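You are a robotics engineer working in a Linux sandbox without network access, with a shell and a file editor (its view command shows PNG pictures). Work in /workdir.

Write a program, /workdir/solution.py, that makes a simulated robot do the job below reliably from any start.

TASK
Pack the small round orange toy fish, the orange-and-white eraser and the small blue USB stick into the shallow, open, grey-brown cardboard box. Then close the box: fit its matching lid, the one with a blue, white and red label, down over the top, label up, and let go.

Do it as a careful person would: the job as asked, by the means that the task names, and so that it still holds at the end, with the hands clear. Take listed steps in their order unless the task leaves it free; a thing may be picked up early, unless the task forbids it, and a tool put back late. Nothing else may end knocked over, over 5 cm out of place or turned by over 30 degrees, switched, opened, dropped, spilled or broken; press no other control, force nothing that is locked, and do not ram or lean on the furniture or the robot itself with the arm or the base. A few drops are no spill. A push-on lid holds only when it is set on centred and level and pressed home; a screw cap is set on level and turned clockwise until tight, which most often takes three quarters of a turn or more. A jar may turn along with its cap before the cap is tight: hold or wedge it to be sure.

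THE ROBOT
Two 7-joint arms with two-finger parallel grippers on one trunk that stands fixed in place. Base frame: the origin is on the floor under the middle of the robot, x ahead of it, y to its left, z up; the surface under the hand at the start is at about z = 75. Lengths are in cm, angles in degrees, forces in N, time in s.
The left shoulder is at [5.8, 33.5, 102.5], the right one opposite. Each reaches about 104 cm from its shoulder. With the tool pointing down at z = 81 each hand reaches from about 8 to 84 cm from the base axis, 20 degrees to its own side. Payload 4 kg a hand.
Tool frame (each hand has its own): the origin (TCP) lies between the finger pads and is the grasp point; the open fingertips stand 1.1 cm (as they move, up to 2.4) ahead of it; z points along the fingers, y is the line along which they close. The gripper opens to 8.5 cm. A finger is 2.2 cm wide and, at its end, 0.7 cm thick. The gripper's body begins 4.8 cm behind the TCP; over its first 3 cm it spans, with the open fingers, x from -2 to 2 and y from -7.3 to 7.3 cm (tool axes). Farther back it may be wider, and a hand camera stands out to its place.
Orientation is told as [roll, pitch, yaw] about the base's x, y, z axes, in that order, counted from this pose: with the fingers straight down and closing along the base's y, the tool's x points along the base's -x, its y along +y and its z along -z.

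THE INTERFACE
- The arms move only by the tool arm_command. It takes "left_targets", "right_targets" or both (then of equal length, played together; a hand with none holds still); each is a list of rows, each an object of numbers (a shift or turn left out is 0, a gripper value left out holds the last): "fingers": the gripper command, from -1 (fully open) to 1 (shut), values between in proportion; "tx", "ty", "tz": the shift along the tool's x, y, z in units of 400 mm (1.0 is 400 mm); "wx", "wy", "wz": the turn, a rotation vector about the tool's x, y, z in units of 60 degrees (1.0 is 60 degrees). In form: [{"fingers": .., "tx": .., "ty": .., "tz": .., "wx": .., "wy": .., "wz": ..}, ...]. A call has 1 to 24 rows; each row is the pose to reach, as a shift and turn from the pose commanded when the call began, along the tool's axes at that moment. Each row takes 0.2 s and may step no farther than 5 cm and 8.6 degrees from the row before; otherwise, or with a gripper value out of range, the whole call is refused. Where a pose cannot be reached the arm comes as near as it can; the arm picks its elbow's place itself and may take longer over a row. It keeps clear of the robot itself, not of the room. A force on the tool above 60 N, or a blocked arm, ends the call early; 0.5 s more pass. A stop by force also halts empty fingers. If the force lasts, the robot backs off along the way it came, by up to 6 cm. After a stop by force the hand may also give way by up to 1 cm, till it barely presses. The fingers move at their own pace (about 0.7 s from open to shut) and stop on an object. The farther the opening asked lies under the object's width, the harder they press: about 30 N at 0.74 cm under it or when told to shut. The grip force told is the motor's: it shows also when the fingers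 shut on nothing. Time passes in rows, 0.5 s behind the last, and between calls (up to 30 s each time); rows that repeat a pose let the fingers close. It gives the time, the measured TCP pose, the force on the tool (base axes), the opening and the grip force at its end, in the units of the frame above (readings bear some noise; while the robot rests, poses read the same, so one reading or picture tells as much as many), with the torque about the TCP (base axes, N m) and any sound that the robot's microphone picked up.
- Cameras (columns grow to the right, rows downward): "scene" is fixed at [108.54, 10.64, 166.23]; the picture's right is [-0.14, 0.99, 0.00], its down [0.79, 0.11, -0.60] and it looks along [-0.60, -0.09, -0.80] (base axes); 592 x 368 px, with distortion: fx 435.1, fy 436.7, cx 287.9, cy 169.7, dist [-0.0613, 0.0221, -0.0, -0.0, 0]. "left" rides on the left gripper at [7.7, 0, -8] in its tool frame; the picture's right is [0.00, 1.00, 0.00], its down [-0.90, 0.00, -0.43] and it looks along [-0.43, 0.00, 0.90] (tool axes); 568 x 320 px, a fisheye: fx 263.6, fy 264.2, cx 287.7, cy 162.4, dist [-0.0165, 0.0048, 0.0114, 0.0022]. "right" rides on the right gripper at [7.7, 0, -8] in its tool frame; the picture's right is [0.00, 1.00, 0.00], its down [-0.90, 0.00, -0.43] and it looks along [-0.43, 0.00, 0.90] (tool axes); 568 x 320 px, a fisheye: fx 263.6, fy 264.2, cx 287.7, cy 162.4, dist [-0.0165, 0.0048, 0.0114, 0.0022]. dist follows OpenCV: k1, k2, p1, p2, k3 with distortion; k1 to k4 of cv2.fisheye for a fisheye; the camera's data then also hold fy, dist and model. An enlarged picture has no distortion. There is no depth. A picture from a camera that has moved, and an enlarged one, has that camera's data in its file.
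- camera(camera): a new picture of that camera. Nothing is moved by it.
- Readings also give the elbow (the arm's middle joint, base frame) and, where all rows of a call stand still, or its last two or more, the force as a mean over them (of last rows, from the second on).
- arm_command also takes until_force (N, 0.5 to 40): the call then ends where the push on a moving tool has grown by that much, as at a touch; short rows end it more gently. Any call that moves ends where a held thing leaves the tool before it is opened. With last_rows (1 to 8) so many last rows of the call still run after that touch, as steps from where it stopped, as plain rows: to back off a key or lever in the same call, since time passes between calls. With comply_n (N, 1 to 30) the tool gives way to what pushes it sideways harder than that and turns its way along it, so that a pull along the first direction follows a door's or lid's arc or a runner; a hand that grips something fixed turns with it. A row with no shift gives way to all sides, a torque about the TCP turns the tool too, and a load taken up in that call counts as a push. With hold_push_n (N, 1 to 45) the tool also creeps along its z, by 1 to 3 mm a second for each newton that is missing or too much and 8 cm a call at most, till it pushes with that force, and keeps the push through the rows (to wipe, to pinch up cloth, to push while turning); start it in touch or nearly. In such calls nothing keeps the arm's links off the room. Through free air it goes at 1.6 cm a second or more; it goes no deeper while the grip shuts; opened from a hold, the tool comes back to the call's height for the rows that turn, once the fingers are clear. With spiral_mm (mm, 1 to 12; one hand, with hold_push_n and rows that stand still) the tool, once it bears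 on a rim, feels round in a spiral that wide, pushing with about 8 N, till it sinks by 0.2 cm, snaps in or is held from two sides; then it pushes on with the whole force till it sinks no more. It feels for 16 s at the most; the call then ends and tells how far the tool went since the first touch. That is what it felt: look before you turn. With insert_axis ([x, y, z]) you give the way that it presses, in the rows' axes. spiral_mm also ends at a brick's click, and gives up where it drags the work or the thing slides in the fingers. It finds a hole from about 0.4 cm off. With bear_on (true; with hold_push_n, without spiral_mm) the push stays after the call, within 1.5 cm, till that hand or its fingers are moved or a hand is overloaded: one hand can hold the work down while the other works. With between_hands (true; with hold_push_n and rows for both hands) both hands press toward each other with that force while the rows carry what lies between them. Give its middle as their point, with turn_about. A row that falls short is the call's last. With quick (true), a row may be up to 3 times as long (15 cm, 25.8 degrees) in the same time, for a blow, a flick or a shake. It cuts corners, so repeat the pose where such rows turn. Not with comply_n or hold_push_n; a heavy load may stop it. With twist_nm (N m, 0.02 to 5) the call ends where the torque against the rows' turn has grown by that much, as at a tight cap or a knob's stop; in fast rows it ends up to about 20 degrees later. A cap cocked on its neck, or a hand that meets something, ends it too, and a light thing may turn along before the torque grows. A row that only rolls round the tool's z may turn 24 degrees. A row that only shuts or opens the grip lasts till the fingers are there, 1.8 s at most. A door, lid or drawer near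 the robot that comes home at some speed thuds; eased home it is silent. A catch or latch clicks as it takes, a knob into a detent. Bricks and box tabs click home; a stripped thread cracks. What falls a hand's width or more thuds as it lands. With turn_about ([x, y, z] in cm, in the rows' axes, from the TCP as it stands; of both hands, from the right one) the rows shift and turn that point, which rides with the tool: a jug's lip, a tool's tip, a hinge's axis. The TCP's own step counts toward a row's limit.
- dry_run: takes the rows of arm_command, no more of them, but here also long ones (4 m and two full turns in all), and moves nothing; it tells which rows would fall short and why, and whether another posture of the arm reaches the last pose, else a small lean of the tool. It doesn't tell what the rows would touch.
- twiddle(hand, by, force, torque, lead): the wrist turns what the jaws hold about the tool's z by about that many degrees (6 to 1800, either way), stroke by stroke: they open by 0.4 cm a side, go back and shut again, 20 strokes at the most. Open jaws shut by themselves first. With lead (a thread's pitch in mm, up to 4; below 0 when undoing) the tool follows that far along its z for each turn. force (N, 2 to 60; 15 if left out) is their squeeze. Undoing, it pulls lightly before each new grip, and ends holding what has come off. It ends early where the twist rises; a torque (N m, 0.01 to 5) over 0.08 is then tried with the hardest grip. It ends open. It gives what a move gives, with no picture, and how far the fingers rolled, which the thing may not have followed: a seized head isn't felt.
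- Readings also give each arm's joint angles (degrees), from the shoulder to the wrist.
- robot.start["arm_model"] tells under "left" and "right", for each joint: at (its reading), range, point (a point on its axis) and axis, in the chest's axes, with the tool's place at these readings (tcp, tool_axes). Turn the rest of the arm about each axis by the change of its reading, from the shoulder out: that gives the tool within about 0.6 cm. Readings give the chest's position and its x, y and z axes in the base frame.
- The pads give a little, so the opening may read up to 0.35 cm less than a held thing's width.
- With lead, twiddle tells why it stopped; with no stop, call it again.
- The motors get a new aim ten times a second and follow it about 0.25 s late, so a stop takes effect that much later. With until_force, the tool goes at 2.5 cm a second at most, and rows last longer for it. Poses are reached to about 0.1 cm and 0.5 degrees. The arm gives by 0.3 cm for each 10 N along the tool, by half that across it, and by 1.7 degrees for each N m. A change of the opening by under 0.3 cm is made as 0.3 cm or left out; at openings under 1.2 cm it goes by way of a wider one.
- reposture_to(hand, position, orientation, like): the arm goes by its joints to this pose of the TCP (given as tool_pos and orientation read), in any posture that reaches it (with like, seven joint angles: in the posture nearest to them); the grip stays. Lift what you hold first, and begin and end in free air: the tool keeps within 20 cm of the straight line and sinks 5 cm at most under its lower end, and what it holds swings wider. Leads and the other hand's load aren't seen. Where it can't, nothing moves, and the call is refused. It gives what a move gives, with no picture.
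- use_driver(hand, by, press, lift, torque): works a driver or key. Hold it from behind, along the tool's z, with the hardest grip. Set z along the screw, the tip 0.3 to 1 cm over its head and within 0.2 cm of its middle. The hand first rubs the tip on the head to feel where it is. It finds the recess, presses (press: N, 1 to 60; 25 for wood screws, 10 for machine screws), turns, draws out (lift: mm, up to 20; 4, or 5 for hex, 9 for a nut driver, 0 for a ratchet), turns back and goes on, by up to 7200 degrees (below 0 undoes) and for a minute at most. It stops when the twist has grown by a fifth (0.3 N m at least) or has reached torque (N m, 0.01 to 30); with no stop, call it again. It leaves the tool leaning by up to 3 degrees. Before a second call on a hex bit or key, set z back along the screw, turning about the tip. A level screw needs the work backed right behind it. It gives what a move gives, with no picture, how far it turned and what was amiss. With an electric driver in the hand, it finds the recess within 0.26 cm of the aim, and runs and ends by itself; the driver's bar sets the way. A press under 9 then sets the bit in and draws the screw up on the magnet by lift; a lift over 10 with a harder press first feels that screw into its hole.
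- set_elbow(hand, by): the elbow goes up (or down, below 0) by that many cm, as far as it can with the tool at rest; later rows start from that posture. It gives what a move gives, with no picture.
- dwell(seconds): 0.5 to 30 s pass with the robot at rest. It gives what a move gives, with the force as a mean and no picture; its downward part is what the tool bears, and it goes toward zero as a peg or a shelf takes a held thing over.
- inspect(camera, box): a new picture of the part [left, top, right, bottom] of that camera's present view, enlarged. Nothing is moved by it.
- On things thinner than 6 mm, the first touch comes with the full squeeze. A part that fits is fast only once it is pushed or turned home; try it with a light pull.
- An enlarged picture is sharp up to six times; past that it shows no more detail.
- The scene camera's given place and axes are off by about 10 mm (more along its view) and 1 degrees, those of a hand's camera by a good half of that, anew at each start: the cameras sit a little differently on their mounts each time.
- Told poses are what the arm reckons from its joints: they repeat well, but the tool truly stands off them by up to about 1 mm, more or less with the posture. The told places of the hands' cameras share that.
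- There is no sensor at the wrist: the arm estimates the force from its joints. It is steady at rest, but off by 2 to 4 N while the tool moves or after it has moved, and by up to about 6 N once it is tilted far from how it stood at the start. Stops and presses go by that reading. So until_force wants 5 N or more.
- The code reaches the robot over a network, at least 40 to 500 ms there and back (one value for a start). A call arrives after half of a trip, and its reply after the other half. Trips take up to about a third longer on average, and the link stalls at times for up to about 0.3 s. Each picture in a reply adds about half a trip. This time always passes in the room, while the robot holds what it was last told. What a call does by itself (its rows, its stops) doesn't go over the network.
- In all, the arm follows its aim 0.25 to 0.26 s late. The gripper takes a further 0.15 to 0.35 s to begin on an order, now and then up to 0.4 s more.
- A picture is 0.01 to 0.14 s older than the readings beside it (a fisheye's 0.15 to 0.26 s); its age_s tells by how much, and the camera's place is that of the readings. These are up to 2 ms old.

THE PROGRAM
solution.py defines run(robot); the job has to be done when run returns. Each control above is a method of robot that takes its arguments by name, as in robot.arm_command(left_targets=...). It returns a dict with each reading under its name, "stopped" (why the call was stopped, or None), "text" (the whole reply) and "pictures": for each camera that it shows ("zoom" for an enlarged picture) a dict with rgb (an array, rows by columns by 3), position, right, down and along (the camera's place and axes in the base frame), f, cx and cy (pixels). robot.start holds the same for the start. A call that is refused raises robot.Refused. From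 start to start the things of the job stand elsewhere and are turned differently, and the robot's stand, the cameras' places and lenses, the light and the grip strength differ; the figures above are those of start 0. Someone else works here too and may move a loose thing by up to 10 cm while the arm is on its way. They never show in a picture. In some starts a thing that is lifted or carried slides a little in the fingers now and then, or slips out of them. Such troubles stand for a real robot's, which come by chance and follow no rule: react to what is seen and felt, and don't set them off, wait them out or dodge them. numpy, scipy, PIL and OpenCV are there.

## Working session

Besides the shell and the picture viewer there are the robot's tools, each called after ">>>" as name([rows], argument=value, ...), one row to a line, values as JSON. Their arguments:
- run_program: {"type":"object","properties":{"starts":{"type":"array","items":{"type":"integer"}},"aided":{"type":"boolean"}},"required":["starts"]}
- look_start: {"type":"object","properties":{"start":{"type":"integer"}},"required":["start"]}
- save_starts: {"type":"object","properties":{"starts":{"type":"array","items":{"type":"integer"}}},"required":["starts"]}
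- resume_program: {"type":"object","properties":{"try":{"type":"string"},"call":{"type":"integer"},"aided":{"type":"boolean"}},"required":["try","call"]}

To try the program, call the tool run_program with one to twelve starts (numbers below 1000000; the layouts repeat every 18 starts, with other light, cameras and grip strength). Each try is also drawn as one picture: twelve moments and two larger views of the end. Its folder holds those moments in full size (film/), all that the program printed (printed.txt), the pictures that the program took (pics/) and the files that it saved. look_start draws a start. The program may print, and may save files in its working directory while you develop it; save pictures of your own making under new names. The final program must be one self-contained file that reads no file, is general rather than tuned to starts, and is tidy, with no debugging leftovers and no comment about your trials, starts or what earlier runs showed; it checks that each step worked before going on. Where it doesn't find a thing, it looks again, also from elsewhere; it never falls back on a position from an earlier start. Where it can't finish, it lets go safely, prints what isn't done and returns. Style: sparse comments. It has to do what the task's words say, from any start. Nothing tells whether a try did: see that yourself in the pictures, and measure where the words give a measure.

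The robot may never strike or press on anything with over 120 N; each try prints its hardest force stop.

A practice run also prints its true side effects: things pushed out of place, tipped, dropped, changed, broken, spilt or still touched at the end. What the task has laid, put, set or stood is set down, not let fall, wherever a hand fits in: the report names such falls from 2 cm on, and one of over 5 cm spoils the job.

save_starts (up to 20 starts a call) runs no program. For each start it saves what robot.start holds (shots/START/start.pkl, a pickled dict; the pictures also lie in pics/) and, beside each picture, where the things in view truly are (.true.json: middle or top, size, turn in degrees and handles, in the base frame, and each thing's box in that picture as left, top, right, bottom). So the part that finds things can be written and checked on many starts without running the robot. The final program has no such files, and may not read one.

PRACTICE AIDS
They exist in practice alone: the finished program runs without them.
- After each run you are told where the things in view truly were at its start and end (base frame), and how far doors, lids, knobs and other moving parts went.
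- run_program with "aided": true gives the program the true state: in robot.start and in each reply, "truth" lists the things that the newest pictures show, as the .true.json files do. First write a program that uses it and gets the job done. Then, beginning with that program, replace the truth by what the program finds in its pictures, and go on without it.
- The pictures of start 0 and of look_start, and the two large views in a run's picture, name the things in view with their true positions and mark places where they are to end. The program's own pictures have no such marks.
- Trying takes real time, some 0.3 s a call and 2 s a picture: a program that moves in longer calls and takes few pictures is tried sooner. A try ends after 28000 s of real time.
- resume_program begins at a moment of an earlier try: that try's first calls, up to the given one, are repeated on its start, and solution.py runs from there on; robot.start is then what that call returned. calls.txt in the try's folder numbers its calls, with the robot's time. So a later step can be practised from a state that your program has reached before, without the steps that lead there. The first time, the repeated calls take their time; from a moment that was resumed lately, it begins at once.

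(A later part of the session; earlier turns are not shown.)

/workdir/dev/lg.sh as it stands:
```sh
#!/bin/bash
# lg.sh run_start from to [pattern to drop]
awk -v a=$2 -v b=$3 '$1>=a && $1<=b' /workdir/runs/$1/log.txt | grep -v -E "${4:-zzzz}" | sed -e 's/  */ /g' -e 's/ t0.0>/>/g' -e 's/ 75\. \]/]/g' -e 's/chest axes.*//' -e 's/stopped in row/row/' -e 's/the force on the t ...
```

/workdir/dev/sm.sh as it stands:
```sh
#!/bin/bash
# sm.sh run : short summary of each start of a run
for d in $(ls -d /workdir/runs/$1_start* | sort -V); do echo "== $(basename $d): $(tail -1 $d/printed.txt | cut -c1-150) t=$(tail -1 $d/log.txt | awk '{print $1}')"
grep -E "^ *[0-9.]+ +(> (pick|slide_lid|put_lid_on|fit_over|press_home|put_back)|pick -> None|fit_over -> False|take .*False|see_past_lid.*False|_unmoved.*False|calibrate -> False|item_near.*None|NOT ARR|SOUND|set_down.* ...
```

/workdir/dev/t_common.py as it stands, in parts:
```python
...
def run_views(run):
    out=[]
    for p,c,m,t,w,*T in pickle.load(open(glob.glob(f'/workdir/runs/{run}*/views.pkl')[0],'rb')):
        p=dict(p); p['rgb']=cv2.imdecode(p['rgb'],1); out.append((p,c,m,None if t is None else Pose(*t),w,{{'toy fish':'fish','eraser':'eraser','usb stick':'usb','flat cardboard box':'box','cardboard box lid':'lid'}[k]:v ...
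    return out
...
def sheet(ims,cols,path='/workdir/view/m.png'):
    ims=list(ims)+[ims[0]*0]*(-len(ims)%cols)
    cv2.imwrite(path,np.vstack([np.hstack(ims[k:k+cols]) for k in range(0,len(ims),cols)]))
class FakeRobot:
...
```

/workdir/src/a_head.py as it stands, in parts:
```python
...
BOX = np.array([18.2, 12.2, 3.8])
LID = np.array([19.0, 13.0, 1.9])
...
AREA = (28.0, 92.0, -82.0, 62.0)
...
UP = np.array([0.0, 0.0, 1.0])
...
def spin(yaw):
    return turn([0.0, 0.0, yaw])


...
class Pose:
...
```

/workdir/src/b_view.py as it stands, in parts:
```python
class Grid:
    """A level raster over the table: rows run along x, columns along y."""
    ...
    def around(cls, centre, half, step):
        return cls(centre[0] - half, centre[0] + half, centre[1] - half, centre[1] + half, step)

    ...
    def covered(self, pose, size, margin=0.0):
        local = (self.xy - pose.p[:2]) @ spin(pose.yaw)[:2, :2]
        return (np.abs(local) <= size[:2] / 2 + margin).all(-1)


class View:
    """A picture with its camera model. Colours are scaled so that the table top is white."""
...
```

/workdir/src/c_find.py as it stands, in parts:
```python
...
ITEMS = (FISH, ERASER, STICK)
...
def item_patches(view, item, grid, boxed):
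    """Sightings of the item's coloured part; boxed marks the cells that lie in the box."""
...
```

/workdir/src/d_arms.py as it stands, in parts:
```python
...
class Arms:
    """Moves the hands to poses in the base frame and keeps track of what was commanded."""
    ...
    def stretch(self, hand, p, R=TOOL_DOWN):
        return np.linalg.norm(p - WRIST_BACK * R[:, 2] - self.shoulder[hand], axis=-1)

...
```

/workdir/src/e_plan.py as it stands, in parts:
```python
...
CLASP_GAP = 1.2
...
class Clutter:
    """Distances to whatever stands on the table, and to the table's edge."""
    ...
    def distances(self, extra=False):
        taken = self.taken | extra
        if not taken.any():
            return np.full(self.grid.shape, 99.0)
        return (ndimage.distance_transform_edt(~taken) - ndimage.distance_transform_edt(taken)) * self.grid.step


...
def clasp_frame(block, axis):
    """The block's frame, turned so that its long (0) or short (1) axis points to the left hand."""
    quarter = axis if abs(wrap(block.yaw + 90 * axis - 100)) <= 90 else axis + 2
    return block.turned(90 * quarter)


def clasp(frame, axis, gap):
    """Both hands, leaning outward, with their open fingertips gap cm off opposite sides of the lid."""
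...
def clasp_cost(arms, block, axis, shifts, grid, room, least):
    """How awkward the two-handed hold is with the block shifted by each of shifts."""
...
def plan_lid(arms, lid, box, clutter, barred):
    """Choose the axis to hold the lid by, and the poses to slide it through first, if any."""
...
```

>>> run_program(starts=[0,1,2,3,4,5], aided=true)

```text
start 0: the program ran to its end; ended at 363 s after 194 calls; force stops 0; side effects: none; picture: runs/011_start0/film.png
truly, at the start (base frame, cm): toy fish middle [60.3, 0.2, 76.5], turned -140.0 degrees; flat cardboard box middle [46.8, 3.4, 76.9], turned 107.0 degrees; eraser middle [60.9, 8.7, 75.6], turned 120.0 degrees; usb stick middle [72.1, 38.3, 75.4], turned -70.0 degrees; cardboard box lid middle [49.2, -36.7, 75.9], turned 107.0 degrees; spare power adapter middle [57.0, 28.0, 77.6], turned -90.0 degrees; patch lead plug middle [69.7, 29.8, 75.5], turned -171.0 degrees; recorder record key middle [75.5, 18.4, 80.6], slid to -0.0 (shut 0.0, open 0.3); patch lead middle [69.3, 17.9, 75.3]; recorder play key middle [75.5, 15.7, 80.6], slid to -0.0 (shut 0.0, open 0.3); recorder rewind key middle [75.5, 13.0, 80.6], slid to -0.0 (shut 0.0, open 0.3); recorder forward key middle [75.5, 10.3, 80.6], slid to -0.0 (shut 0.0, open 0.3); recorder stop key middle [75.5, 7.6, 80.6], slid to -0.0 (shut 0.0, open 0.3); patch lead plug middle [68.1, 5.7, 75.5], turned -11.0 degrees; recorder lid middle [82.7, 13.0, 80.8], turned to -0.0 degrees (shut 0.0, open 95.0); cassette middle [84.0, 29.5, 75.6], turned -82.0 degrees
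truly, at the end (base frame, cm): flat cardboard box middle [50.6, 2.2, 76.9], turned 109.0 degrees; cardboard box lid middle [50.6, 2.1, 78.1], turned 109.0 degrees; studio headphones middle [48.2, 74.5, 79.2], turned -66.0 degrees; spare power adapter middle [57.0, 28.0, 77.6], turned -90.0 degrees
truly, parts that move: recorder record key slides from 0 (shut) to 3 (open) mm: -0 at the start, -0 to -0 on the way, -0 at the end; recorder play key slides from 0 (shut) to 3 (open) mm: -0 at the start, -0 to -0 on the way, -0 at the end; recorder rewind key slides from 0 (shut) to 3 (open) mm: -0 at the start, -0 to -0 on the way, -0 at the end; recorder forward key slides from 0 (shut) to 3 (open) mm: -0 at the start, -0 to -0 on the way, -0 at the end; recorder stop key slides from 0 (shut) to 3 (open) mm: -0 at the start, -0 to -0 on the way, -0 at the end; recorder lid turns from 0 (shut) to 95 (open) degrees: -0 at the start, -0 to -0 on the way, -0 at the end; tape head slides from 0 (shut) to 3 (open) mm: -0 at the start, -0 to -0 on the way, -0 at the end; notebook cover turns from 0 (shut) to 178 (open) degrees: -0 at the start, -0 to -0 on the way, -0 at the end
Done.

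start 1: the program ran to its end; ended at 214 s after 121 calls; force stops 0; side effects: none; picture: runs/011_start1/film.png
truly, at the start (base frame, cm): toy fish middle [57.6, 4.6, 76.5], turned 180.0 degrees; flat cardboard box middle [53.0, -11.5, 76.9], turned 5.0 degrees; eraser middle [63.9, 11.4, 75.6], turned -150.0 degrees; usb stick middle [72.1, 38.3, 75.4], turned -70.0 degrees; cardboard box lid middle [49.2, -31.5, 75.9], turned 131.0 degrees; spare power adapter middle [57.0, 28.0, 77.6], turned -90.0 degrees; recorder play key middle [75.5, 15.7, 80.6], slid to -0.0 (shut 0.0, open 0.3); recorder record key middle [75.5, 18.4, 80.6], slid to -0.0 (shut 0.0, open 0.3); recorder rewind key middle [75.5, 13.0, 80.6], slid to -0.0 (shut 0.0, open 0.3); patch lead middle [69.3, 17.9, 75.3]; recorder forward key middle [75.5, 10.3, 80.6], slid to -0.0 (shut 0.0, open 0.3); patch lead plug middle [68.1, 5.7, 75.5], turned -11.0 degrees; recorder stop key middle [75.5, 7.6, 80.6], slid to -0.0 (shut 0.0, open 0.3); patch lead plug middle [69.7, 29.8, 75.5], turned -171.0 degrees; rechargeable battery middle [78.0, -24.3, 76.1], turned -90.0 degrees; rechargeable battery middle [78.0, -26.9, 76.1], turned -90.0 degrees
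truly, at the end (base frame, cm): flat cardboard box middle [54.1, -12.4, 76.9], turned 5.0 degrees; cardboard box lid middle [54.1, -12.4, 78.1], turned -175.0 degrees; studio headphones middle [48.2, 74.5, 79.2], turned -66.0 degrees; spare power adapter middle [57.0, 28.0, 77.6], turned -90.0 degrees
truly, parts that move: recorder play key slides from 0 (shut) to 3 (open) mm: -0 at the start, -0 to -0 on the way, -0 at the end; recorder record key slides from 0 (shut) to 3 (open) mm: -0 at the start, -0 to -0 on the way, -0 at the end; recorder rewind key slides from 0 (shut) to 3 (open) mm: -0 at the start, -0 to -0 on the way, -0 at the end; recorder forward key slides from 0 (shut) to 3 (open) mm: -0 at the start, -0 to -0 on the way, -0 at the end; recorder stop key slides from 0 (shut) to 3 (open) mm: -0 at the start, -0 to -0 on the way, -0 at the end; recorder lid turns from 0 (shut) to 95 (open) degrees: -0 at the start, -0 to -0 on the way, -0 at the end; notebook cover turns from 0 (shut) to 178 (open) degrees: -0 at the start, -0 to -0 on the way, -0 at the end
Done.

start 2: the program ran to its end; ended at 253 s after 125 calls; force stops 0; side effects: none; picture: runs/011_start2/film.png
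truly, at the start (base frame, cm): toy fish middle [42.6, 6.1, 76.5], turned -103.0 degrees; flat cardboard box middle [49.9, -14.0, 76.9], turned 42.0 degrees; eraser middle [49.5, 22.5, 75.6], turned -164.0 degrees; usb stick middle [72.1, 28.3, 75.4], turned -70.0 degrees; cardboard box lid middle [59.0, -37.8, 75.9], turned -2.0 degrees; spare power adapter middle [57.0, 18.0, 77.6], turned -90.0 degrees; patch lead plug middle [69.7, 19.8, 75.5], turned -171.0 degrees; recorder record key middle [75.5, 8.4, 80.6], slid to -0.0 (shut 0.0, open 0.3); patch lead middle [69.3, 7.9, 75.3]; recorder play key middle [75.5, 5.7, 80.6], slid to -0.0 (shut 0.0, open 0.3); recorder rewind key middle [75.5, 3.0, 80.6], slid to -0.0 (shut 0.0, open 0.3); recorder forward key middle [75.5, 0.3, 80.6], slid to -0.0 (shut 0.0, open 0.3); recorder stop key middle [75.5, -2.4, 80.6], slid to -0.0 (shut 0.0, open 0.3); patch lead plug middle [68.1, -4.3, 75.5], turned -11.0 degrees; cassette middle [71.5, -15.0, 75.6], turned -87.0 degrees
truly, at the end (base frame, cm): flat cardboard box middle [51.1, -14.2, 76.9], turned 42.0 degrees; cardboard box lid middle [51.1, -14.1, 78.1], turned 42.0 degrees; studio headphones middle [48.2, 64.5, 79.2], turned -66.0 degrees
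truly, parts that move: recorder record key slides from 0 (shut) to 3 (open) mm: -0 at the start, -0 to -0 on the way, -0 at the end; recorder play key slides from 0 (shut) to 3 (open) mm: -0 at the start, -0 to -0 on the way, -0 at the end; recorder rewind key slides from 0 (shut) to 3 (open) mm: -0 at the start, -0 to -0 on the way, -0 at the end; recorder forward key slides from 0 (shut) to 3 (open) mm: -0 at the start, -0 to -0 on the way, -0 at the end; recorder stop key slides from 0 (shut) to 3 (open) mm: -0 at the start, -0 to -0 on the way, -0 at the end; left spring contact slides from 0 (shut) to 3 (open) mm: -0 at the start, -0 to -0 on the way, -0 at the end; right spring contact slides from 0 (shut) to 3 (open) mm: -0 at the start, -0 to -0 on the way, -0 at the end; recorder lid turns from 0 (shut) to 95 (open) degrees: -0 at the start, -0 to -0 on the way, -0 at the end
Done.

start 3: the program ran to its end; ended at 219 s after 117 calls; force stops 0; side effects: none; picture: runs/011_start3/film.png
truly, at the start (base frame, cm): toy fish middle [47.1, 35.3, 76.5], turned 116.0 degrees; flat cardboard box middle [49.3, -19.3, 76.9], turned -101.0 degrees; eraser middle [60.3, 1.6, 75.6], turned 91.0 degrees; usb stick middle [72.1, 38.3, 75.4], turned -70.0 degrees; cardboard box lid middle [51.0, -40.8, 75.9], turned -24.0 degrees; spare power adapter middle [57.0, 28.0, 77.6], turned -90.0 degrees; rechargeable battery middle [78.0, -24.3, 76.1], turned -90.0 degrees; rechargeable battery middle [78.0, -26.9, 76.1], turned -90.0 degrees; rechargeable battery middle [78.0, -29.5, 76.1], turned -90.0 degrees; cassette middle [71.5, -5.0, 75.6], turned -87.0 degrees; wooden tray middle [78.0, -28.0, 75.6], turned -90.0 degrees; rechargeable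 battery middle [78.0, -32.1, 76.1], turned -90.0 degrees; patch lead plug middle [68.1, 5.7, 75.5], turned -11.0 degrees; patch lead middle [69.3, 17.9, 75.3]; recorder rewind key middle [75.5, 13.0, 80.6], slid to -0.0 (shut 0.0, open 0.3); recorder play key middle [75.5, 15.7, 80.6], slid to -0.0 (shut 0.0, open 0.3)
truly, at the end (base frame, cm): flat cardboard box middle [50.1, -18.5, 76.9], turned -101.0 degrees; usb stick middle [49.0, -14.7, 75.8], turned 59.0 degrees; cardboard box lid middle [50.2, -18.6, 78.1], turned -101.0 degrees; studio headphones middle [48.2, 74.5, 79.2], turned -66.0 degrees; spare power adapter middle [57.0, 28.0, 77.6], turned -90.0 degrees
truly, parts that move: recorder rewind key slides from 0 (shut) to 3 (open) mm: -0 at the start, -0 to -0 on the way, -0 at the end; recorder play key slides from 0 (shut) to 3 (open) mm: -0 at the start, -0 to -0 on the way, -0 at the end; notebook cover turns from 0 (shut) to 178 (open) degrees: -0 at the start, -0 to -0 on the way, -0 at the end; recorder stop key slides from 0 (shut) to 3 (open) mm: -0 at the start, -0 to -0 on the way, -0 at the end; recorder forward key slides from 0 (shut) to 3 (open) mm: -0 at the start, -0 to -0 on the way, -0 at the end; recorder record key slides from 0 (shut) to 3 (open) mm: -0 at the start, -0 to -0 on the way, -0 at the end; tape head slides from 0 (shut) to 3 (open) mm: -0 at the start, -0 to -0 on the way, -0 at the end; recorder lid turns from 0 (shut) to 95 (open) degrees: -0 at the start, -0 to -0 on the way, -0 at the end
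Done.

start 4: the program ran to its end; ended at 208 s after 103 calls; force stops 0; side effects: none; picture: runs/011_start4/film.png
truly, at the start (base frame, cm): toy fish middle [47.6, -3.1, 76.5], turned 120.0 degrees; flat cardboard box middle [57.6, -28.4, 76.9], turned 126.0 degrees; eraser middle [63.4, -10.0, 75.6], turned -13.0 degrees; usb stick middle [77.1, 28.3, 75.4], turned -70.0 degrees; cardboard box lid middle [63.7, -57.1, 75.9], turned 87.0 degrees; spare power adapter middle [62.0, 18.0, 77.6], turned -90.0 degrees
truly, at the end (base frame, cm): toy fish middle [62.4, -32.4, 76.9], turned -146.0 degrees; flat cardboard box middle [57.6, -28.4, 76.9], turned 126.0 degrees; eraser middle [57.3, -24.6, 76.0], turned -7.0 degrees; usb stick middle [53.1, -25.4, 76.3], turned 31.0 degrees; cardboard box lid middle [63.7, -57.1, 75.9], turned 87.0 degrees; studio headphones middle [53.2, 64.5, 79.2], turned -66.0 degrees
truly, parts that move: notebook cover turns from 0 (shut) to 178 (open) degrees: -0 at the start, -0 to -0 on the way, -0 at the end; recorder stop key slides from 0 (shut) to 3 (open) mm: -0 at the start, -0 to -0 on the way, -0 at the end; recorder forward key slides from 0 (shut) to 3 (open) mm: -0 at the start, -0 to -0 on the way, -0 at the end; recorder rewind key slides from 0 (shut) to 3 (open) mm: -0 at the start, -0 to -0 on the way, -0 at the end; recorder play key slides from 0 (shut) to 3 (open) mm: -0 at the start, -0 to -0 on the way, -0 at the end; recorder record key slides from 0 (shut) to 3 (open) mm: -0 at the start, -0 to -0 on the way, -0 at the end; recorder lid turns from 0 (shut) to 95 (open) degrees: -0 at the start, -0 to -0 on the way, -0 at the end; tape head slides from 0 (shut) to 3 (open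) mm: -0 at the start, -0 to -0 on the way, -0 at the end
Stopped: there is no room to take the lid with both hands
Not done: the box is not closed.

start 5: the program ran to its end; ended at 252 s after 147 calls; force stops 0; side effects: none; picture: runs/011_start5/film.png
truly, at the start (base frame, cm): toy fish middle [54.9, 0.3, 76.5], turned -166.0 degrees; flat cardboard box middle [54.3, -17.4, 76.9], turned 179.0 degrees; eraser middle [63.4, 27.8, 75.6], turned 24.0 degrees; usb stick middle [72.1, 28.3, 75.4], turned -70.0 degrees; cardboard box lid middle [51.0, -37.2, 75.9], turned 5.0 degrees; spare power adapter middle [57.0, 18.0, 77.6], turned -90.0 degrees; patch lead plug middle [69.7, 19.8, 75.5], turned -171.0 degrees; patch lead middle [69.3, 7.9, 75.3]; recorder record key middle [75.5, 8.4, 80.6], slid to -0.0 (shut 0.0, open 0.3); recorder play key middle [75.5, 5.7, 80.6], slid to -0.0 (shut 0.0, open 0.3); recorder rewind key middle [75.5, 3.0, 80.6], slid to -0.0 (shut 0.0, open 0.3); recorder forward key middle [75.5, 0.3, 80.6], slid to -0.0 (shut 0.0, open 0.3); patch lead plug middle [68.1, -4.3, 75.5], turned -11.0 degrees; recorder stop key middle [75.5, -2.4, 80.6], slid to -0.0 (shut 0.0, open 0.3); cassette middle [71.5, -15.0, 75.6], turned -87.0 degrees; recorder lid middle [82.7, 3.0, 80.8], turned to -0.0 degrees (shut 0.0, open 95.0)
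truly, at the end (base frame, cm): flat cardboard box middle [55.3, -16.5, 76.9], turned 178.0 degrees; cardboard box lid middle [55.2, -16.6, 78.1], turned -2.0 degrees; studio headphones middle [48.2, 64.5, 79.2], turned -66.0 degrees
truly, parts that move: recorder record key slides from 0 (shut) to 3 (open) mm: -0 at the start, -0 to -0 on the way, -0 at the end; recorder play key slides from 0 (shut) to 3 (open) mm: -0 at the start, -0 to -0 on the way, -0 at the end; recorder rewind key slides from 0 (shut) to 3 (open) mm: -0 at the start, -0 to -0 on the way, -0 at the end; recorder forward key slides from 0 (shut) to 3 (open) mm: -0 at the start, -0 to -0 on the way, -0 at the end; recorder stop key slides from 0 (shut) to 3 (open) mm: -0 at the start, -0 to -0 on the way, -0 at the end; recorder lid turns from 0 (shut) to 95 (open) degrees: -0 at the start, -0 to -0 on the way, -0 at the end; right spring contact slides from 0 (shut) to 3 (open) mm: -0 at the start, -0 to -0 on the way, -0 at the end; tape head slides from 0 (shut) to 3 (open) mm: -0 at the start, -0 to -0 on the way, -0 at the end
Done.
```

```bash
cd /workdir && dev/sm.sh 011; grep -h FULL runs/011_start0/log.txt; W=200 dev/lg.sh 011_start0 165 340 'ASKEW|TRUTH (fish|era|usb)|locate|dry|deliver|two call'
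```

```text
== 011_start0: Done. t=358.4
48:pick left toy fish ; 76:pick left eraser ; 94:pick left eraser ; 127:pick left USB stick ; 176:put_lid_on 0]; 198:fit_over ; 215: NOT ARRIVED left ; 220: NOT ARRIVED right ; 222:put_lid_on 0]; 238:fit_over ; 257:put_lid_on 0]; 262: NOT ARRIVED right ; 276:fit_over ; 293: NOT ARRIVED left ; 298:put_lid_on 1]; 314:fit_over ; 333:press_home []; 357: NOT ARRIVED right ; 
== 011_start1: Done. t=212.6
43:pick left toy fish ; 66:pick left eraser ; 93:pick left USB stick ; 134:slide_lid [; 159:put_lid_on 1]; 176:fit_over ; 193:press_home []; 212: NOT ARRIVED right ; 
== 011_start2: Done. t=248.5
54:pick left toy fish ; 82:pick left eraser ; 114:pick left USB stick ; 149: NOT ARRIVED left ; 163:slide_lid [; 188:put_lid_on 1]; 198: NOT ARRIVED left ; 211:fit_over ; 231: NOT ARRIVED left ; 234:press_home []; 
== 011_start3: Done. t=214.8
51:pick left toy fish ; 86:pick right eraser ; 115:pick left USB stick ; 147: NOT ARRIVED left ; 158:put_lid_on 0]; 168: NOT ARRIVED left ; 180:fit_over ; 196: NOT ARRIVED left ; 201: NOT ARRIVED right ; 202:press_home []; 
== 011_start4: Not done: the box is not closed. t=207.1
57:pick right toy fish ; 63: NOT ARRIVED right ; 64: NOT ARRIVED right ; 104:pick right eraser ; 123:pick right eraser ; 151:pick left USB stick ; 170: NOT ARRIVED left ; 207: NOT ARRIVED right ; 
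== 011_start5: Done. t=248.3
54:pick right toy fish ; 83:pick left eraser ; 108:pick right eraser ; 111:pick right eraser ; 114:pick right eraser ; 118:pick right eraser ; 121:pick right eraser ; 130:pick left USB stick ; 156:pick left eraser ; 173: set_down left False; 201:put_lid_on 1]; 218:fit_over ; 235:press_home []; 
  65.3   FULL stopped in row 6 (left hand): the force on the tool changed by as much as was asked; the commanded pose now lies on the row's line, as far along as the tool got
 176.4 fit_block [[vright31] <[46.84 3.46] y106.7> BOX ROUGH] -> Fit(<[46.79 3.36] y106.9> sh[0.54] sl0.028 good)
 176.4 fit_block [[vright31] <[47. 3.5] y105.0> BOX ROUGH] -> Fit(<[46.8 3.36] y106.9> sh[0.54] sl0.028 good)
 176.4 plan_lid [ <[ 49.17 -36.74] y107.3> <[46.8 3.36] y106.9> []] -> [0 []]
 176.4 > put_lid_on [ 0]
 185.8 fit_block [[vleft32 vright33] <[ 49.17 -36.74] y107.3> LID HELD] -> Fit(<[ 49.23 -36.63 75.33] y107.2 t2.7> sh[0.76 0.65] sl0.018 good)
 185.8 fit_block [[vleft32 vright33] <[ 49.23 -36.63] y107.2> LID KNOWN] -> Fit(<[ 49.16 -36.68] y107.5> sh[0.48 0.62] sl0.022 good)
 185.8 lid_unmoved [ left=1 right=-1] -> True
 192.4 take [] -> True
 198.5 TRUTH lid ([53.5, 5.3, 81.2], 107.0, 1)
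 198.5 fit_block [[vleft34 vright35] <[53.49 5.39 80.2 ] y106.9> LID HELD] -> Fit(<[53.42 5.44 80.36] y106.9 t1.3> sh[0.78 0.72] sl0.013 good)
 198.5 fit_block [[vleft34 vright35] <[46.8 3.36] y106.9> BOX KNOWN] -> Fit(<[46.68 3.37] y106.8> sh[0.55 0.71] sl0.046 good)
 198.5 see_past_lid [ ] -> True
 198.5 > fit_over [ <[46.68 3.37 78.8 ] y106.8>]
 205.9 STOP call 106: row 10 (right hand): the force on the tool changed by as much as was asked; the commanded pose now L[44.75, 13.11, 79.31] R[51.15, -7.6, 79.65] w8.51,8.51
 208.7 fit_over -> True
 211.6 put_lid_on -> True
 215.4 NOT ARRIVED left <[ 32. 50. 100.] y90.0> <[ 32.03 50.22 100.17] y90.0 t0.7> q[-83.5, 8.9, -56.7, 109.9, 8.9, 65.8, 113.4] 
 220.8 NOT ARRIVED right <[44.87 0.5 95.9 ] y-144.3 t10.0> <[45. 0.25 95.88] y-144.2 t9.7> q[33.3, 25.9, -11.0, 91.2, 7.3, 53.9, -10.8] 
 222.2 TRUTH box ([47.8, 2.7, 76.9], 107.0, 0)
 222.2 TRUTH lid ([47.8, 2.8, 78.9], 107.0, 5)
 222.2 plan_lid [ <[47.85 2.65 78. ] y107.0 t4.9> <[46.68 3.37] y106.8> []] -> [0 []]
 222.2 > put_lid_on [ 0]
 229.4 fit_block [[vleft37 vright38] <[47.85 2.65 78. ] y107.0 t4.9> LID HELD] -> Fit(<[47.84 2.83 78.21] y106.7 t4.4> sh[0.68 0.54] sl0.019 good)
 229.4 lid_unmoved [ left=1 right=-1] -> True
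 235.8 take [] -> True
 238.5 TRUTH box ([47.8, 2.6, 76.9], 107.0, 0)
 238.5 TRUTH lid ([53.4, 5.3, 80.9], 107.0, 2)
 238.5 fit_block [[vleft39 vright40] <[53.38 5.39 80.2 ] y106.8> LID HELD] -> Fit(<[53.34 5.31 80.02] y106.8 t1.1> sh[0.75 0.62] sl0.014 good)
 238.5 fit_block [[vleft39 vright40] <[46.68 3.37] y106.8> BOX KNOWN] -> Fit(<[47.42 3.68] y107.2> sh[0.4 0.55] sl0.072 good)
 238.5 see_past_lid [ ] -> True
 238.5 > fit_over [ <[47.42 3.68 78.8 ] y107.2>]
 246.0 STOP call 131: row 8 (right hand): the force on the tool changed by as much as was asked; the commanded pose now l L[45.38, 13.46, 80.21] R[51.82, -7.28, 80.23] w8.51,8.51
 248.4 fit_over -> True
 251.3 put_lid_on -> True
 257.4 TRUTH box ([48.6, 2.7, 76.9], 107.0, 0)
 257.4 TRUTH lid ([48.6, 3.1, 78.9], 107.0, 5)
 257.4 plan_lid [ <[48.63 2.93 78.03] y107.4 t5.1> <[47.42 3.68] y107.2> []] -> [0 []]
 257.4 > put_lid_on [ 0]
 262.8 NOT ARRIVED right <[52.18 -8.45 89.91] y-72.6 t16.9> <[52.3 -8.73 89.87] y-72.5 t16.4> q[-4.1, 42.3, -38.4, 85.3, 10.1, 57.0, 76.3] 
 267.1 fit_block [[vleft42 vright43] <[48.63 2.93 78.03] y107.4 t5.1> LID HELD] -> Fit(<[48.61 2.97 78.03] y107.5 t5.4> sh[0.43 0.66] sl0.021 good)
 267.1 lid_unmoved [ left=1 right=-1] -> True
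 273.8 take [] -> True
 276.9 TRUTH box ([48.7, 2.6, 76.9], 107.0, 0)
 276.9 TRUTH lid ([54.1, 5.8, 81.1], 107.0, 0)
 276.9 fit_block [[vleft44 vright45] <[54.11 5.74 80.2 ] y107.2> LID HELD] -> Fit(<[54.07 5.9 80.22] y107.2 t0.5> sh[0.76 0.69] sl0.013 good)
 276.9 fit_block [[vleft44 vright45] <[47.42 3.68] y107.2> BOX KNOWN] -> Fit(<[48.25 3.83] y108.0> sh[0.42 0.53] sl0.076 good)
 276.9 see_past_lid [ ] -> True
 276.9 > fit_over [ <[48.25 3.83 78.8 ] y108.0>]
 284.4 STOP call 154: row 9 (right hand): the force on the tool changed by as much as was asked; the commanded pose now l L[46.03, 13.4, 79.66] R[52.9, -7.18, 80.14] w8.51,8.51
 286.9 fit_over -> True
 289.8 put_lid_on -> True
 293.7 NOT ARRIVED left <[ 32. 50. 100.] y90.0> <[ 31.95 50.25 100.01] y90.0 t0.2> q[-61.1, 5.1, -29.2, 111.0, 2.6, 64.5, 120.9] 
 298.2 TRUTH box ([49.5, 2.7, 76.9], 108.0, 0)
 298.2 TRUTH lid ([49.5, 3.0, 78.9], 108.0, 5)
 298.2 plan_lid [ <[49.52 2.87 77.99] y108.0 t5.1> <[48.25 3.83] y108.0> []] -> [1 []]
 298.2 > put_lid_on [ 1]
 305.0 fit_block [[vleft47 vright48] <[49.52 2.87 77.99] y108.0 t5.1> LID HELD] -> Fit(<[49.51 2.88 77.92] y107.9 t5.1> sh[0.38 0.9 ] sl0.015 good)
 305.0 lid_unmoved [ left=1 right=-1] -> True
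 311.4 take [] -> True
 314.7 TRUTH box ([49.6, 2.8, 76.9], 108.0, 0)
 314.7 TRUTH lid ([46.1, 10.6, 81.2], 108.0, 3)
 314.7 fit_block [[vleft49 vright50] <[46.08 10.49 80.2 ] y108.0> LID HELD] -> Fit(<[46.12 10.52 80.31] y108.1 t1.9> sh[0.11 0.72] sl0.017 good)
 314.7 fit_block [[vleft49 vright50] <[48.25 3.83] y108.0> BOX KNOWN] -> Fit(<[48.35 3.69] y108.3> sh[0.13 0.06] sl0.327 BAD)
 314.7 fit_block [[vleft49 vright50] <[48.25 3.83] y108.0> BOX ROUGH] -> Fit(<[49.51 2.66] y108.6> sh[0.49 0.66] sl0.085 good)
 314.7 see_past_lid [ ] -> True
 314.7 > fit_over [ <[49.51 2.66 78.8 ] y18.6>]
 325.7 fit_over -> True
 328.5 put_lid_on -> True
 333.9 TRUTH box ([50.6, 2.2, 76.9], 109.0, 0)
 333.9 TRUTH lid ([50.6, 2.2, 78.1], 108.0, 0)
 333.9 > press_home []
```

```bash
cd /workdir && W=200 dev/lg.sh 011_start5 80 200 'ASKEW|locate|dry|deliver|two call|ROUGH|find_item'
```

```text
 83.6 item_near [ eraser [62.25 26.92]] -> S([62.36 27.39] y24 m0.4)
 83.6 > pick [ left eraser S([62.36 27.39] y24 m0.4)]
 83.6 plan_pick [ left eraser S([62.36 27.39] y24 m0.4) <[ 54.29 -17.42] y-1.1> []] -> G(<[62.36 27.39 77.53] y24.4> o4.2 [8.4 2.25])
 86.5 plan_pick [ left eraser S([62.37 27.49] y24 m0.5) <[ 54.29 -17.42] y-1.1> []] -> G(<[62.37 27.49 77.53] y23.6> o4.2 [8.4 2.25])
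 91.7 grip call 47: w 2.21,8.53 f 24.2,0.1
 93.6 pick -> G(<[62.37 27.49 77.53] y23.6> o4.2 [8.4 2.25])
 93.6 > place [ left eraser G(<[62.37 27.49 77.53] y23.6> o4.2 [8.4 2.25])]
 94.9 plan_place [ left eraser G(<[62.37 27.49 77.53] y23.6> o4.2 [8.4 2.25]) <[ 54.29 -17.42] y-1.1> toy fish=S([ 48.01 -18.82] y-61 m0.8)] -> <[ 58.19 -16.51 78.01] y103.5 t12.0>
 94.9 STOP call 49: row 9 (left hand): the held thing left the tool; the commanded pose is now the measured one L[60.02, 2.51, 84.56] R[31.92, -50.07, 99.81] w0.0,8.53
 97.8 place -> None
 99.8 TRUTH eraser ([60.7, 8.0, 75.6], 60.0, 0)
 99.8 packed toy fish=S([ 48.06 -18.65] y-60 m0.9)
 108.2 item_near [ eraser [60.02 2.51 84.56]] -> S([60.2 7.04] y60 m0.5)
 108.2 > pick [ right eraser S([60.2 7.04] y60 m0.5)]
 108.2 plan_pick [ right eraser S([60.2 7.04] y60 m0.5) <[ 54.31 -17.33] y-0.2> []] -> G(<[60.2 7.04 77.53] y-120.3> o4.7 [8.4 2.25])
 110.2 pick -> None
 111.8 item_near [ eraser [60.2 7.04]] -> S([60.14 7.08] y60 m0.8)
 111.8 > pick [ right eraser S([60.14 7.08] y60 m0.8)]
 111.8 plan_pick [ right eraser S([60.14 7.08] y60 m0.8) <[ 54.31 -17.33] y-0.2> []] -> G(<[60.14 7.08 77.53] y-119.7> o4.7 [8.4 2.25])
 113.4 pick -> None
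 114.9 item_near [ eraser [60.14 7.08]] -> S([60.14 7.03] y60 m0.8)
 114.9 > pick [ right eraser S([60.14 7.03] y60 m0.8)]
 114.9 plan_pick [ right eraser S([60.14 7.03] y60 m0.8) <[ 54.31 -17.33] y-0.2> []] -> G(<[60.14 7.03 77.53] y-120.1> o4.7 [8.4 2.25])
 116.5 pick -> None
 118.2 item_near [ eraser [60.14 7.03]] -> S([60.13 7.08] y60 m0.8)
 118.2 > pick [ right eraser S([60.13 7.08] y60 m0.8)]
 118.2 plan_pick [ right eraser S([60.13 7.08] y60 m0.8) <[ 54.31 -17.33] y-0.2> []] -> G(<[60.13 7.08 77.53] y-119.7> o4.7 [8.4 2.25])
 119.8 pick -> None
 121.3 item_near [ eraser [60.13 7.08]] -> S([60.13 7.09] y60 m0.8)
 121.3 > pick [ right eraser S([60.13 7.09] y60 m0.8)]
 121.3 plan_pick [ right eraser S([60.13 7.09] y60 m0.8) <[ 54.31 -17.33] y-0.2> []] -> G(<[60.13 7.09 77.53] y-119.7> o4.7 [8.4 2.25])
 123.0 pick -> None
 130.2 item_near [ USB stick [71.56 27.8]] -> S([72.06 28.37] y21 m0.3)
 130.2 > pick [ left USB stick S([72.06 28.37] y21 m0.3)]
 130.2 plan_pick [ left USB stick S([72.06 28.37] y21 m0.3) <[ 54.31 -17.33] y-0.2> []] -> G(<[72.06 28.37 77.54] y20.6> o4.2 [6.4 1.8])
 133.2 plan_pick [ left USB stick S([71.98 28.4 ] y21 m0.3) <[ 54.31 -17.33] y-0.2> []] -> G(<[71.98 28.4 77.54] y20.6> o4.2 [6.4 1.8])
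 138.4 grip call 80: w 1.79,8.53 f 24.9,0.0
 140.0 pick -> G(<[71.98 28.4 77.54] y20.6> o4.2 [6.4 1.8])
 140.0 > place [ left USB stick G(<[71.98 28.4 77.54] y20.6> o4.2 [6.4 1.8])]
 141.4 plan_place [ left USB stick G(<[71.98 28.4 77.54] y20.6> o4.2 [6.4 1.8]) <[ 54.31 -17.33] y-0.2> toy fish=S([ 48.06 -18.65] y-60 m0.9)] -> <[ 52.81 -15.82 77.84] y63.6>
 146.3 TRUTH usb ([52.8, -15.7, 81.6], -27.0, 90)
 146.3 fit_block [[vleft32] <[ 54.31 -17.33] y-0.2> BOX KNOWN] -> Fit(<[ 54.15 -17.31] y-0.3> sh[0.73] sl0.017 good)
 146.3 box_unmoved [ left] -> True
 146.3 STOP call 84: row 6 (left hand): force L[52.79, -15.84, 78.09] R[31.97, -50.01, 99.82] w1.79,8.53
 152.3 set_down [ left <[ 52.81 -15.82 77.84] y63.6> 2.00] -> True
 152.3 place -> None
 154.0 TRUTH usb ([52.8, -15.8, 75.8], -27.0, 90)
 154.0 packed toy fish=S([ 48.02 -18.67] y-60 m0.8) USB stick=S([ 52.73 -15.7 ] y63 m0.3)
 156.9 item_near [ eraser [60.13 7.09]] -> S([60.11 7.1 ] y61 m0.5)
 156.9 > pick [ left eraser S([60.11 7.1 ] y61 m0.5)]
 156.9 plan_pick [ left eraser S([60.11 7.1 ] y61 m0.5) <[ 54.28 -17.35] y-0.2> []] -> G(<[60.11 7.1 77.53] y60.6> o4.7 [8.4 2.25])
 158.9 plan_pick [ left eraser S([60.07 7.16] y61 m0.2) <[ 54.28 -17.35] y-0.2> []] -> G(<[60.07 7.16 77.53] y60.9> o4.7 [8.4 2.25])
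 163.6 grip call 95: w 2.21,8.53 f 25.0,0.0
 165.0 pick -> G(<[60.07 7.16 77.53] y60.9> o4.7 [8.4 2.25])
 165.0 > place [ left eraser G(<[60.07 7.16 77.53] y60.9> o4.7 [8.4 2.25])]
 166.3 plan_place [ left eraser G(<[60.07 7.16 77.53] y60.9> o4.7 [8.4 2.25]) <[ 54.28 -17.35] y-0.2> toy fish=S([ 48.02 -18.67] y-60 m0.8) USB stick=S([ 52.73 -15.7 ] y63 m0.3)] -> <[ 58.51 -17.46 78
 170.3 TRUTH eraser ([58.2, -16.9, 82.7], 123.0, 16)
 170.3 fit_block [[vleft36] <[ 54.28 -17.35] y-0.2> BOX KNOWN] -> Fit(<[ 54.24 -17.52] y-0.1> sh[0.7] sl0.025 good)
 170.3 box_unmoved [ left] -> True
 170.3 STOP call 99: row 4 (left hand): force L[58.55, -17.38, 82.26] R[31.97, -50.01, 99.82] w2.21,8.53
 173.4 set_down [ left <[ 58.51 -17.46 78.01] y123.6 t12.0> 2.00] -> False
 175.0 TRUTH eraser ([52.8, -12.9, 90.5], 109.0, 18)
 175.0 packed toy fish=S([ 48.05 -18.67] y-60 m0.8)
 175.0 plan_place [ left eraser G(<[60.07 7.16 77.53] y60.9> o4.7 [8.4 2.25]) <[ 54.32 -17.36] y-0.2> toy fish=S([ 48.05 -18.67] y-60 m0.8)] -> <[ 58.12 -16.92 78.01] y113.6 t12.0>
 178.2 TRUTH eraser ([57.9, -16.4, 82.4], 114.0, 20)
 178.2 fit_block [[vleft38] <[ 54.32 -17.36] y-0.2> BOX KNOWN] -> Fit(<[ 54.26 -17.5] y0.4> sh[0.68] sl0.030 good)
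 178.2 box_unmoved [ left] -> True
 178.2 STOP call 105: row 7 (left hand): force L[58.11, -16.94, 79.34] R[31.97, -50.01, 99.82] w2.21,8.53
 184.2 set_down [ left <[ 58.12 -16.92 78.01] y113.6 t12.0> 2.00] -> True
 184.2 place -> None
 185.7 TRUTH eraser ([57.9, -16.6, 76.0], 114.0, 0)
 185.7 packed toy fish=S([ 48.01 -18.66] y-60 m0.8) eraser=S([ 58.37 -17.4 ] y115 m0.5) USB stick=S([ 52.71 -15.67] y63 m0.2)
 192.6 fit_block [[vright40] <[ 50.96 -37.21] y4.6> LID KNOWN] -> Fit(<[ 50.97 -37.21] y4.6> sh[0.89] sl0.021 good)
```

```bash
cd /workdir && W=200 dev/lg.sh 011_start4 55 210 'ASKEW|locate|dry|deliver|two call|ROUGH|find_item'; cat dev/t_common.py
```

```text
 57.3 item_near [ toy fish [47.47 -3.84]] -> S([47.52 -3.1 ] y-150 m0.5)
 57.3 > pick [ right toy fish S([47.52 -3.1 ] y-150 m0.5)]
 57.3 plan_pick [ right toy fish S([47.52 -3.1 ] y-150 m0.5) <[ 57.6 -28.47] y126.3> []] -> G(<[47.52 -3.1 78.28] y30.1> o4.7 [3.8 2.3])
 63.0 NOT ARRIVED right <[47.52 -3.1 85.28] y30.1> <[47.57 -3.63 85.5 ] y22.4 t0.7> q[175.2, -72.3, 89.8, 90.7, 71.7, 89.7, 116.5] 
 64.7 NOT ARRIVED right <[47.52 -3.1 85.28] y30.1> <[47.57 -3.64 85.51] y23.8 t0.7> q[175.2, -72.4, 89.7, 90.6, 71.8, 89.9, 117.9] 
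 75.4 plan_pick [ right toy fish S([47.56 -3.09] y-149 m0.5) <[ 57.6 -28.47] y126.3> []] -> G(<[47.56 -3.09 78.28] y30.7> o4.7 [3.8 2.3])
 80.4 grip call 36: w 8.51,2.27 f 0.2,22.0
 82.0 pick -> G(<[47.56 -3.09 78.28] y30.7> o4.7 [3.8 2.3])
 82.0 > place [ right toy fish G(<[47.56 -3.09 78.28] y30.7> o4.7 [3.8 2.3])]
 83.4 plan_place [ right toy fish G(<[47.56 -3.09 78.28] y30.7> o4.7 [3.8 2.3]) <[ 57.6 -28.47] y126.3> ] -> <[ 62.36 -32.42 78.58] y124.9>
 92.0 TRUTH fish ([62.4, -32.3, 82.8], -146.0, 0)
 92.0 fit_block [[vright15] <[ 57.6 -28.47] y126.3> BOX KNOWN] -> Fit(<[ 57.51 -28.36] y126.1> sh[0.63] sl0.063 good)
 92.0 box_unmoved [ right] -> True
 92.0 FULL row 6 (right hand): forcees on the row's line, as far along as the tool got
 92.0 STOP call 41: row 6 (right hand): the force on the tool changed by as much as was asked; the commanded pose now l L[31.99, 50.01, 100.0] R[62.31, -32.43, 78.61] w8.51,2.27
 98.3 set_down [ right <[ 62.36 -32.42 78.58] y124.9> 2.00] -> True
 98.3 place -> None
 101.1 TRUTH fish ([62.4, -32.4, 76.9], -146.0, 0)
 101.1 packed toy fish=S([ 62.41 -32.53] y-57 m0.5)
 104.0 item_near [ eraser [ 63.05 -11.07]] -> S([62.26 -9.78] y-13 m0.4)
 104.0 > pick [ right eraser S([62.26 -9.78] y-13 m0.4)]
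 104.0 plan_pick [ right eraser S([62.26 -9.78] y-13 m0.4) <[ 57.58 -28.4] y126.3> []] -> G(<[62.26 -9.78 77.53] y-12.5> o4.7 [8.4 2.25])
 109.1 plan_pick [ right eraser S([62.32 -9.75] y-13 m0.3) <[ 57.58 -28.4] y126.3> []] -> G(<[62.32 -9.75 77.53] y-12.5> o4.7 [8.4 2.25])
 114.6 grip call 52: w 8.51,0.0 f 0.2,16.5
 119.5 pick -> None
 121.2 TRUTH eraser ([67.7, -17.1, 75.6], -12.0, 0)
 123.1 item_near [ eraser [62.26 -9.78]] -> S([ 66.6 -16.86] y-11 m0.4)
 123.1 > pick [ right eraser S([ 66.6 -16.86] y-11 m0.4)]
 123.1 plan_pick [ right eraser S([ 66.6 -16.86] y-11 m0.4) <[ 57.58 -28.4] y126.3> [<[62.32 -9.75 77.53] y-12.5>]] -> G(<[ 66.6 -16.86 77.53] y-11.3> o4.3 [8.4 2.25])
 125.4 plan_pick [ right eraser S([ 66.64 -16.87] y-12 m0.3) <[ 57.58 -28.4] y126.3> [<[62.32 -9.75 77.53] y-12.5>]] -> G(<[ 66.64 -16.87 77.53] y-11.7> o4.4 [8.4 2.25])
 130.4 grip call 63: w 8.51,2.21 f 0.0,22.0
 132.1 pick -> G(<[ 66.64 -16.87 77.53] y-11.7> o4.4 [8.4 2.25])
 132.1 > place [ right eraser G(<[ 66.64 -16.87 77.53] y-11.7> o4.4 [8.4 2.25])]
 133.5 plan_place [ right eraser G(<[ 66.64 -16.87 77.53] y-11.7> o4.4 [8.4 2.25]) <[ 57.58 -28.4] y126.3> toy fish=S([ 62.41 -32.53] y-57 m0.5)] -> <[ 56.02 -24.59 77.83] y-5.1>
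 136.2 TRUTH eraser ([57.1, -24.6, 81.9], -6.0, 0)
 136.2 fit_block [[vright22] <[ 57.58 -28.4] y126.3> BOX KNOWN] -> Fit(<[ 57.55 -28.38] y126.5> sh[0.85] sl0.020 good)
 136.2 box_unmoved [ right] -> True
 142.2 set_down [ right <[ 56.02 -24.59 77.83] y-5.1> 2.00] -> True
 142.2 place -> None
 144.0 TRUTH eraser ([57.1, -24.6, 76.0], -6.0, 0)
 144.0 packed toy fish=S([ 62.51 -32.57] y-58 m0.6) eraser=S([ 56.02 -24.49] y-6 m0.7)
 151.2 item_near [ USB stick [76.17 26.69]] -> S([77.16 28.2 ] y21 m0.4)
 151.2 > pick [ left USB stick S([77.16 28.2 ] y21 m0.4)]
 151.2 plan_pick [ left USB stick S([77.16 28.2 ] y21 m0.4) <[ 57.58 -28.4] y126.4> [<[62.32 -9.75 77.53] y-12.5>]] -> G(<[77.16 28.2 77.54] y20.6> o4.2 [6.4 1.8])
 154.9 plan_pick [ left USB stick S([77.07 28.17] y20 m0.4) <[ 57.58 -28.4] y126.4> [<[62.32 -9.75 77.53] y-12.5>]] -> G(<[77.07 28.17 77.54] y20.0> o4.2 [6.4 1.8])
 160.4 grip call 79: w 1.79,8.51 f 22.7,0.1
 162.0 pick -> G(<[77.07 28.17 77.54] y20.0> o4.2 [6.4 1.8])
 162.0 > place [ left USB stick G(<[77.07 28.17 77.54] y20.0> o4.2 [6.4 1.8])]
 163.5 plan_place [ left USB stick G(<[77.07 28.17 77.54] y20.0> o4.2 [6.4 1.8]) <[ 57.58 -28.4] y126.4> toy fish=S([ 62.51 -32.57] y-58 m0.6) eraser=S([ 56.02 -24.49] y-6 m0.7)] -> <[ 57.24 -29.98 78
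 170.7 NOT ARRIVED left <[ 57.24 -29.98 85.38] y109.7 t24.0> <[ 56.95 -30.1 85.43] y109.6 t24.2> q[53.4, 66.4, 22.7, 35.6, -34.9, 60.0, 35.0] 
 172.3 TRUTH usb ([55.8, -23.4, 90.3], 15.0, 74)
 172.3 packed toy fish=S([ 62.53 -32.7 ] y-54 m0.5)
 172.3 plan_place [ left USB stick G(<[77.07 28.17 77.54] y20.0> o4.2 [6.4 1.8]) <[ 57.57 -28.51] y126.4> toy fish=S([ 62.53 -32.7 ] y-54 m0.5)] -> <[ 53.78 -25.1 78.01] y129.6 t12.0>
 175.7 TRUTH usb ([54.0, -25.1, 82.5], 39.0, 77)
 175.7 fit_block [[vleft27] <[ 57.57 -28.51] y126.4> BOX KNOWN] -> Fit(<[ 57.55 -28.52] y126.1> sh[0.64] sl16.684 BAD)
 175.7 box_unmoved [ left] -> True
 175.7 STOP call 87: row 7 (left hand): force L[53.77, -25.13, 79.32] R[32.03, -49.79, 100.08] w1.79,8.51
 182.1 set_down [ left <[ 53.78 -25.1 78.01] y129.6 t12.0> 2.00] -> True
 182.1 place -> None
 183.5 TRUTH eraser ([57.3, -24.6, 76.0], -7.0, 0)
 183.5 TRUTH usb ([53.1, -25.4, 76.3], 31.0, 90)
 183.5 packed toy fish=S([ 62.51 -32.68] y-55 m0.5) eraser=S([ 56.16 -24.5 ] y-6 m0.9) USB stick=S([ 52.94 -25.33] y121 m0.5)
 192.2 fit_block [[vright29] <[ 63.63 -57.1] y87.3> LID KNOWN] -> Fit(<[ 63.63 -57.1] y87.3> sh[0.82] sl0.025 good)
 202.2 plan_lid [ <[ 63.63 -57.1] y87.3> <[ 57.58 -28.38] y126.3> []] -> [None []]
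 207.1 NOT ARRIVED right <[ 32. -50. 100.] y-90.0> <[ 32.01 -49.75 100.09] y-89.9 t0.1> q[-60.0, 4.8, -29.1, 111.1, 2.7, 64.8, 120.0] 
import sys,os,json,pickle,glob
sys.path.insert(0,'/workdir')
src=''.join(open(f).read() for f in sorted(glob.glob('/workdir/src/*.py')))
exec(compile(src,'src','exec'))
np.set_printoptions(precision=2, suppress=True, linewidth=150)
def start_views(s):
    d=pickle.load(open(f'/workdir/shots/{s}/start.pkl','rb')); M={k:np.zeros(6) for k in('scene','left','right')}; V={}
    for c in M:
        tool=None if c=='scene' else Pose(np.array(d[c+'_tool_pos']),Rotation.from_euler('xyz',d[c+'_orientation'],degrees=True).as_matrix()@TOOL_DOWN)
        V[c]=View(d['pictures'][c],c,M,tool)
    T={}
    for c in M:
        for t in json.load(open(f'/workdir/shots/{s}/pics/000_{c}.true.json'))['things']: T.setdefault(t['name'],t)
    return V,T
STARTS=sorted(int(x) for x in os.listdir('/workdir/shots'))
def show(path,rows):
    rows=[np.hstack([(np.clip(i if i.ndim==3 else np.dstack([i]*3),0,1.27)*200).astype(np.uint8) for i in r]) for r in rows]
    cv2.imwrite(path,np.vstack(rows)[...,::-1])
def run_views(run):
    out=[]
    for p,c,m,t,w,*T in pickle.load(open(glob.glob(f'/workdir/runs/{run}*/views.pkl')[0],'rb')):
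        p=dict(p); p['rgb']=cv2.imdecode(p['rgb'],1); out.append((p,c,m,None if t is None else Pose(*t),w,{{'toy fish':'fish','eraser':'eraser','usb stick':'usb','flat cardboard box':'box','cardboard box lid':'lid'}[k]:v for k,v in T[0].items()} if T else {}))
    return out
def overlay(v,pose,size,z=1.5,mount=None):
    im=cv2.resize((np.clip(v.rgb,0,1.3)/1.3)**0.6*255,None,fx=z,fy=z,interpolation=cv2.INTER_CUBIC).clip(0,255).astype(np.uint8)
    e=Edges(v,pose,mount,size,0); o,w=e.match(0.8)
    for q,k in zip(e.pixels,w): cv2.circle(im,tuple(((q+.5)*z-.5).round().astype(int).tolist()),1,(0,255,0) if k>0.2 else (255,0,0),-1)
    return im[...,::-1]
def sheet(ims,cols,path='/workdir/view/m.png'):
    ims=list(ims)+[ims[0]*0]*(-len(ims)%cols)
    cv2.imwrite(path,np.vstack([np.hstack(ims[k:k+cols]) for k in range(0,len(ims),cols)]))
class FakeRobot:
    def __init__(s,n): s.start=pickle.load(open(f'/workdir/shots/{n}/start.pkl','rb'))
```

```bash
cd /workdir && cat > dev/t9.py <<'E'
from t_common import *
R=run_views('011_start4'); V=[View(p,c,m,t,w) for p,c,m,t,w,T in R[29:33]]
lid=Pose(np.array([63.63,-57.1,75]),spin(87.3)); box=Pose(np.array([57.58,-28.38,75]),spin(126.3))
grid=Grid(*AREA,0.25); known=grid.covered(lid,LID,1.5)|grid.covered(box,BOX,2.2)
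c=Clutter(V,grid,known); arms=Arms(FakeRobot(4))
still=np.zeros((1,3))
for axis in (0,1):
    print(axis,clasp_cost(arms,box,axis,still,grid,c.distances(),-99), [arms.stretch(h,t.p+6*UP,t.R) for h,t in clasp(clasp_frame(box,axis),axis,CLASP_GAP).items()])
print(plan_lid(arms,lid,box,c,[]))
im=np.dstack([c.taken,known,c.inland>7.5]).astype(np.uint8)*255
R5=run_views('011_start5')
ims=[cv2.resize(im,(568,320),interpolation=cv2.INTER_NEAREST)]+[R5[i][0]['rgb'][...,::-1] for i in (19,20,21)]
sheet(ims,2)
for i in (19,20,21):
    p,cn,m,t,w,T=R5[i]; v=View(p,cn,m,t,w); g=Grid.around((60.1,7.05),12,0.08)
    print(i,cn,t.p,{it.name:[(s.p,round(s.misfit,1)) for s in item_patches(v,it,g,np.zeros(g.shape,bool))] for it in ITEMS})
E
cd dev && python3 t9.py
```

```text
0 [0.05] [np.float64(57.30685753808478), np.float64(67.37683247625607)]
1 [inf] [np.float64(84.56504174276809), np.float64(36.381070956417375)]
(None, [])
19 left [ 55.06 -13.48  92.81] {'toy fish': [(array([59.63,  5.33, 75.  ]), 4.0)], 'eraser': [(array([59.81,  6.61, 75.  ]), 3.9)], 'USB stick': []}
20 right [59.96 -1.86 88.78] {'toy fish': [(array([60.2 ,  6.92, 75.  ]), 2.2)], 'eraser': [(array([60.21,  7.03, 75.  ]), 0.6)], 'USB stick': []}
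21 right [60.29  6.99 84.57] {'toy fish': [(array([60.43,  7.41, 75.  ]), 1.7)], 'eraser': [(array([60.19,  7.03, 75.  ]), 2.1)], 'USB stick': []}
```

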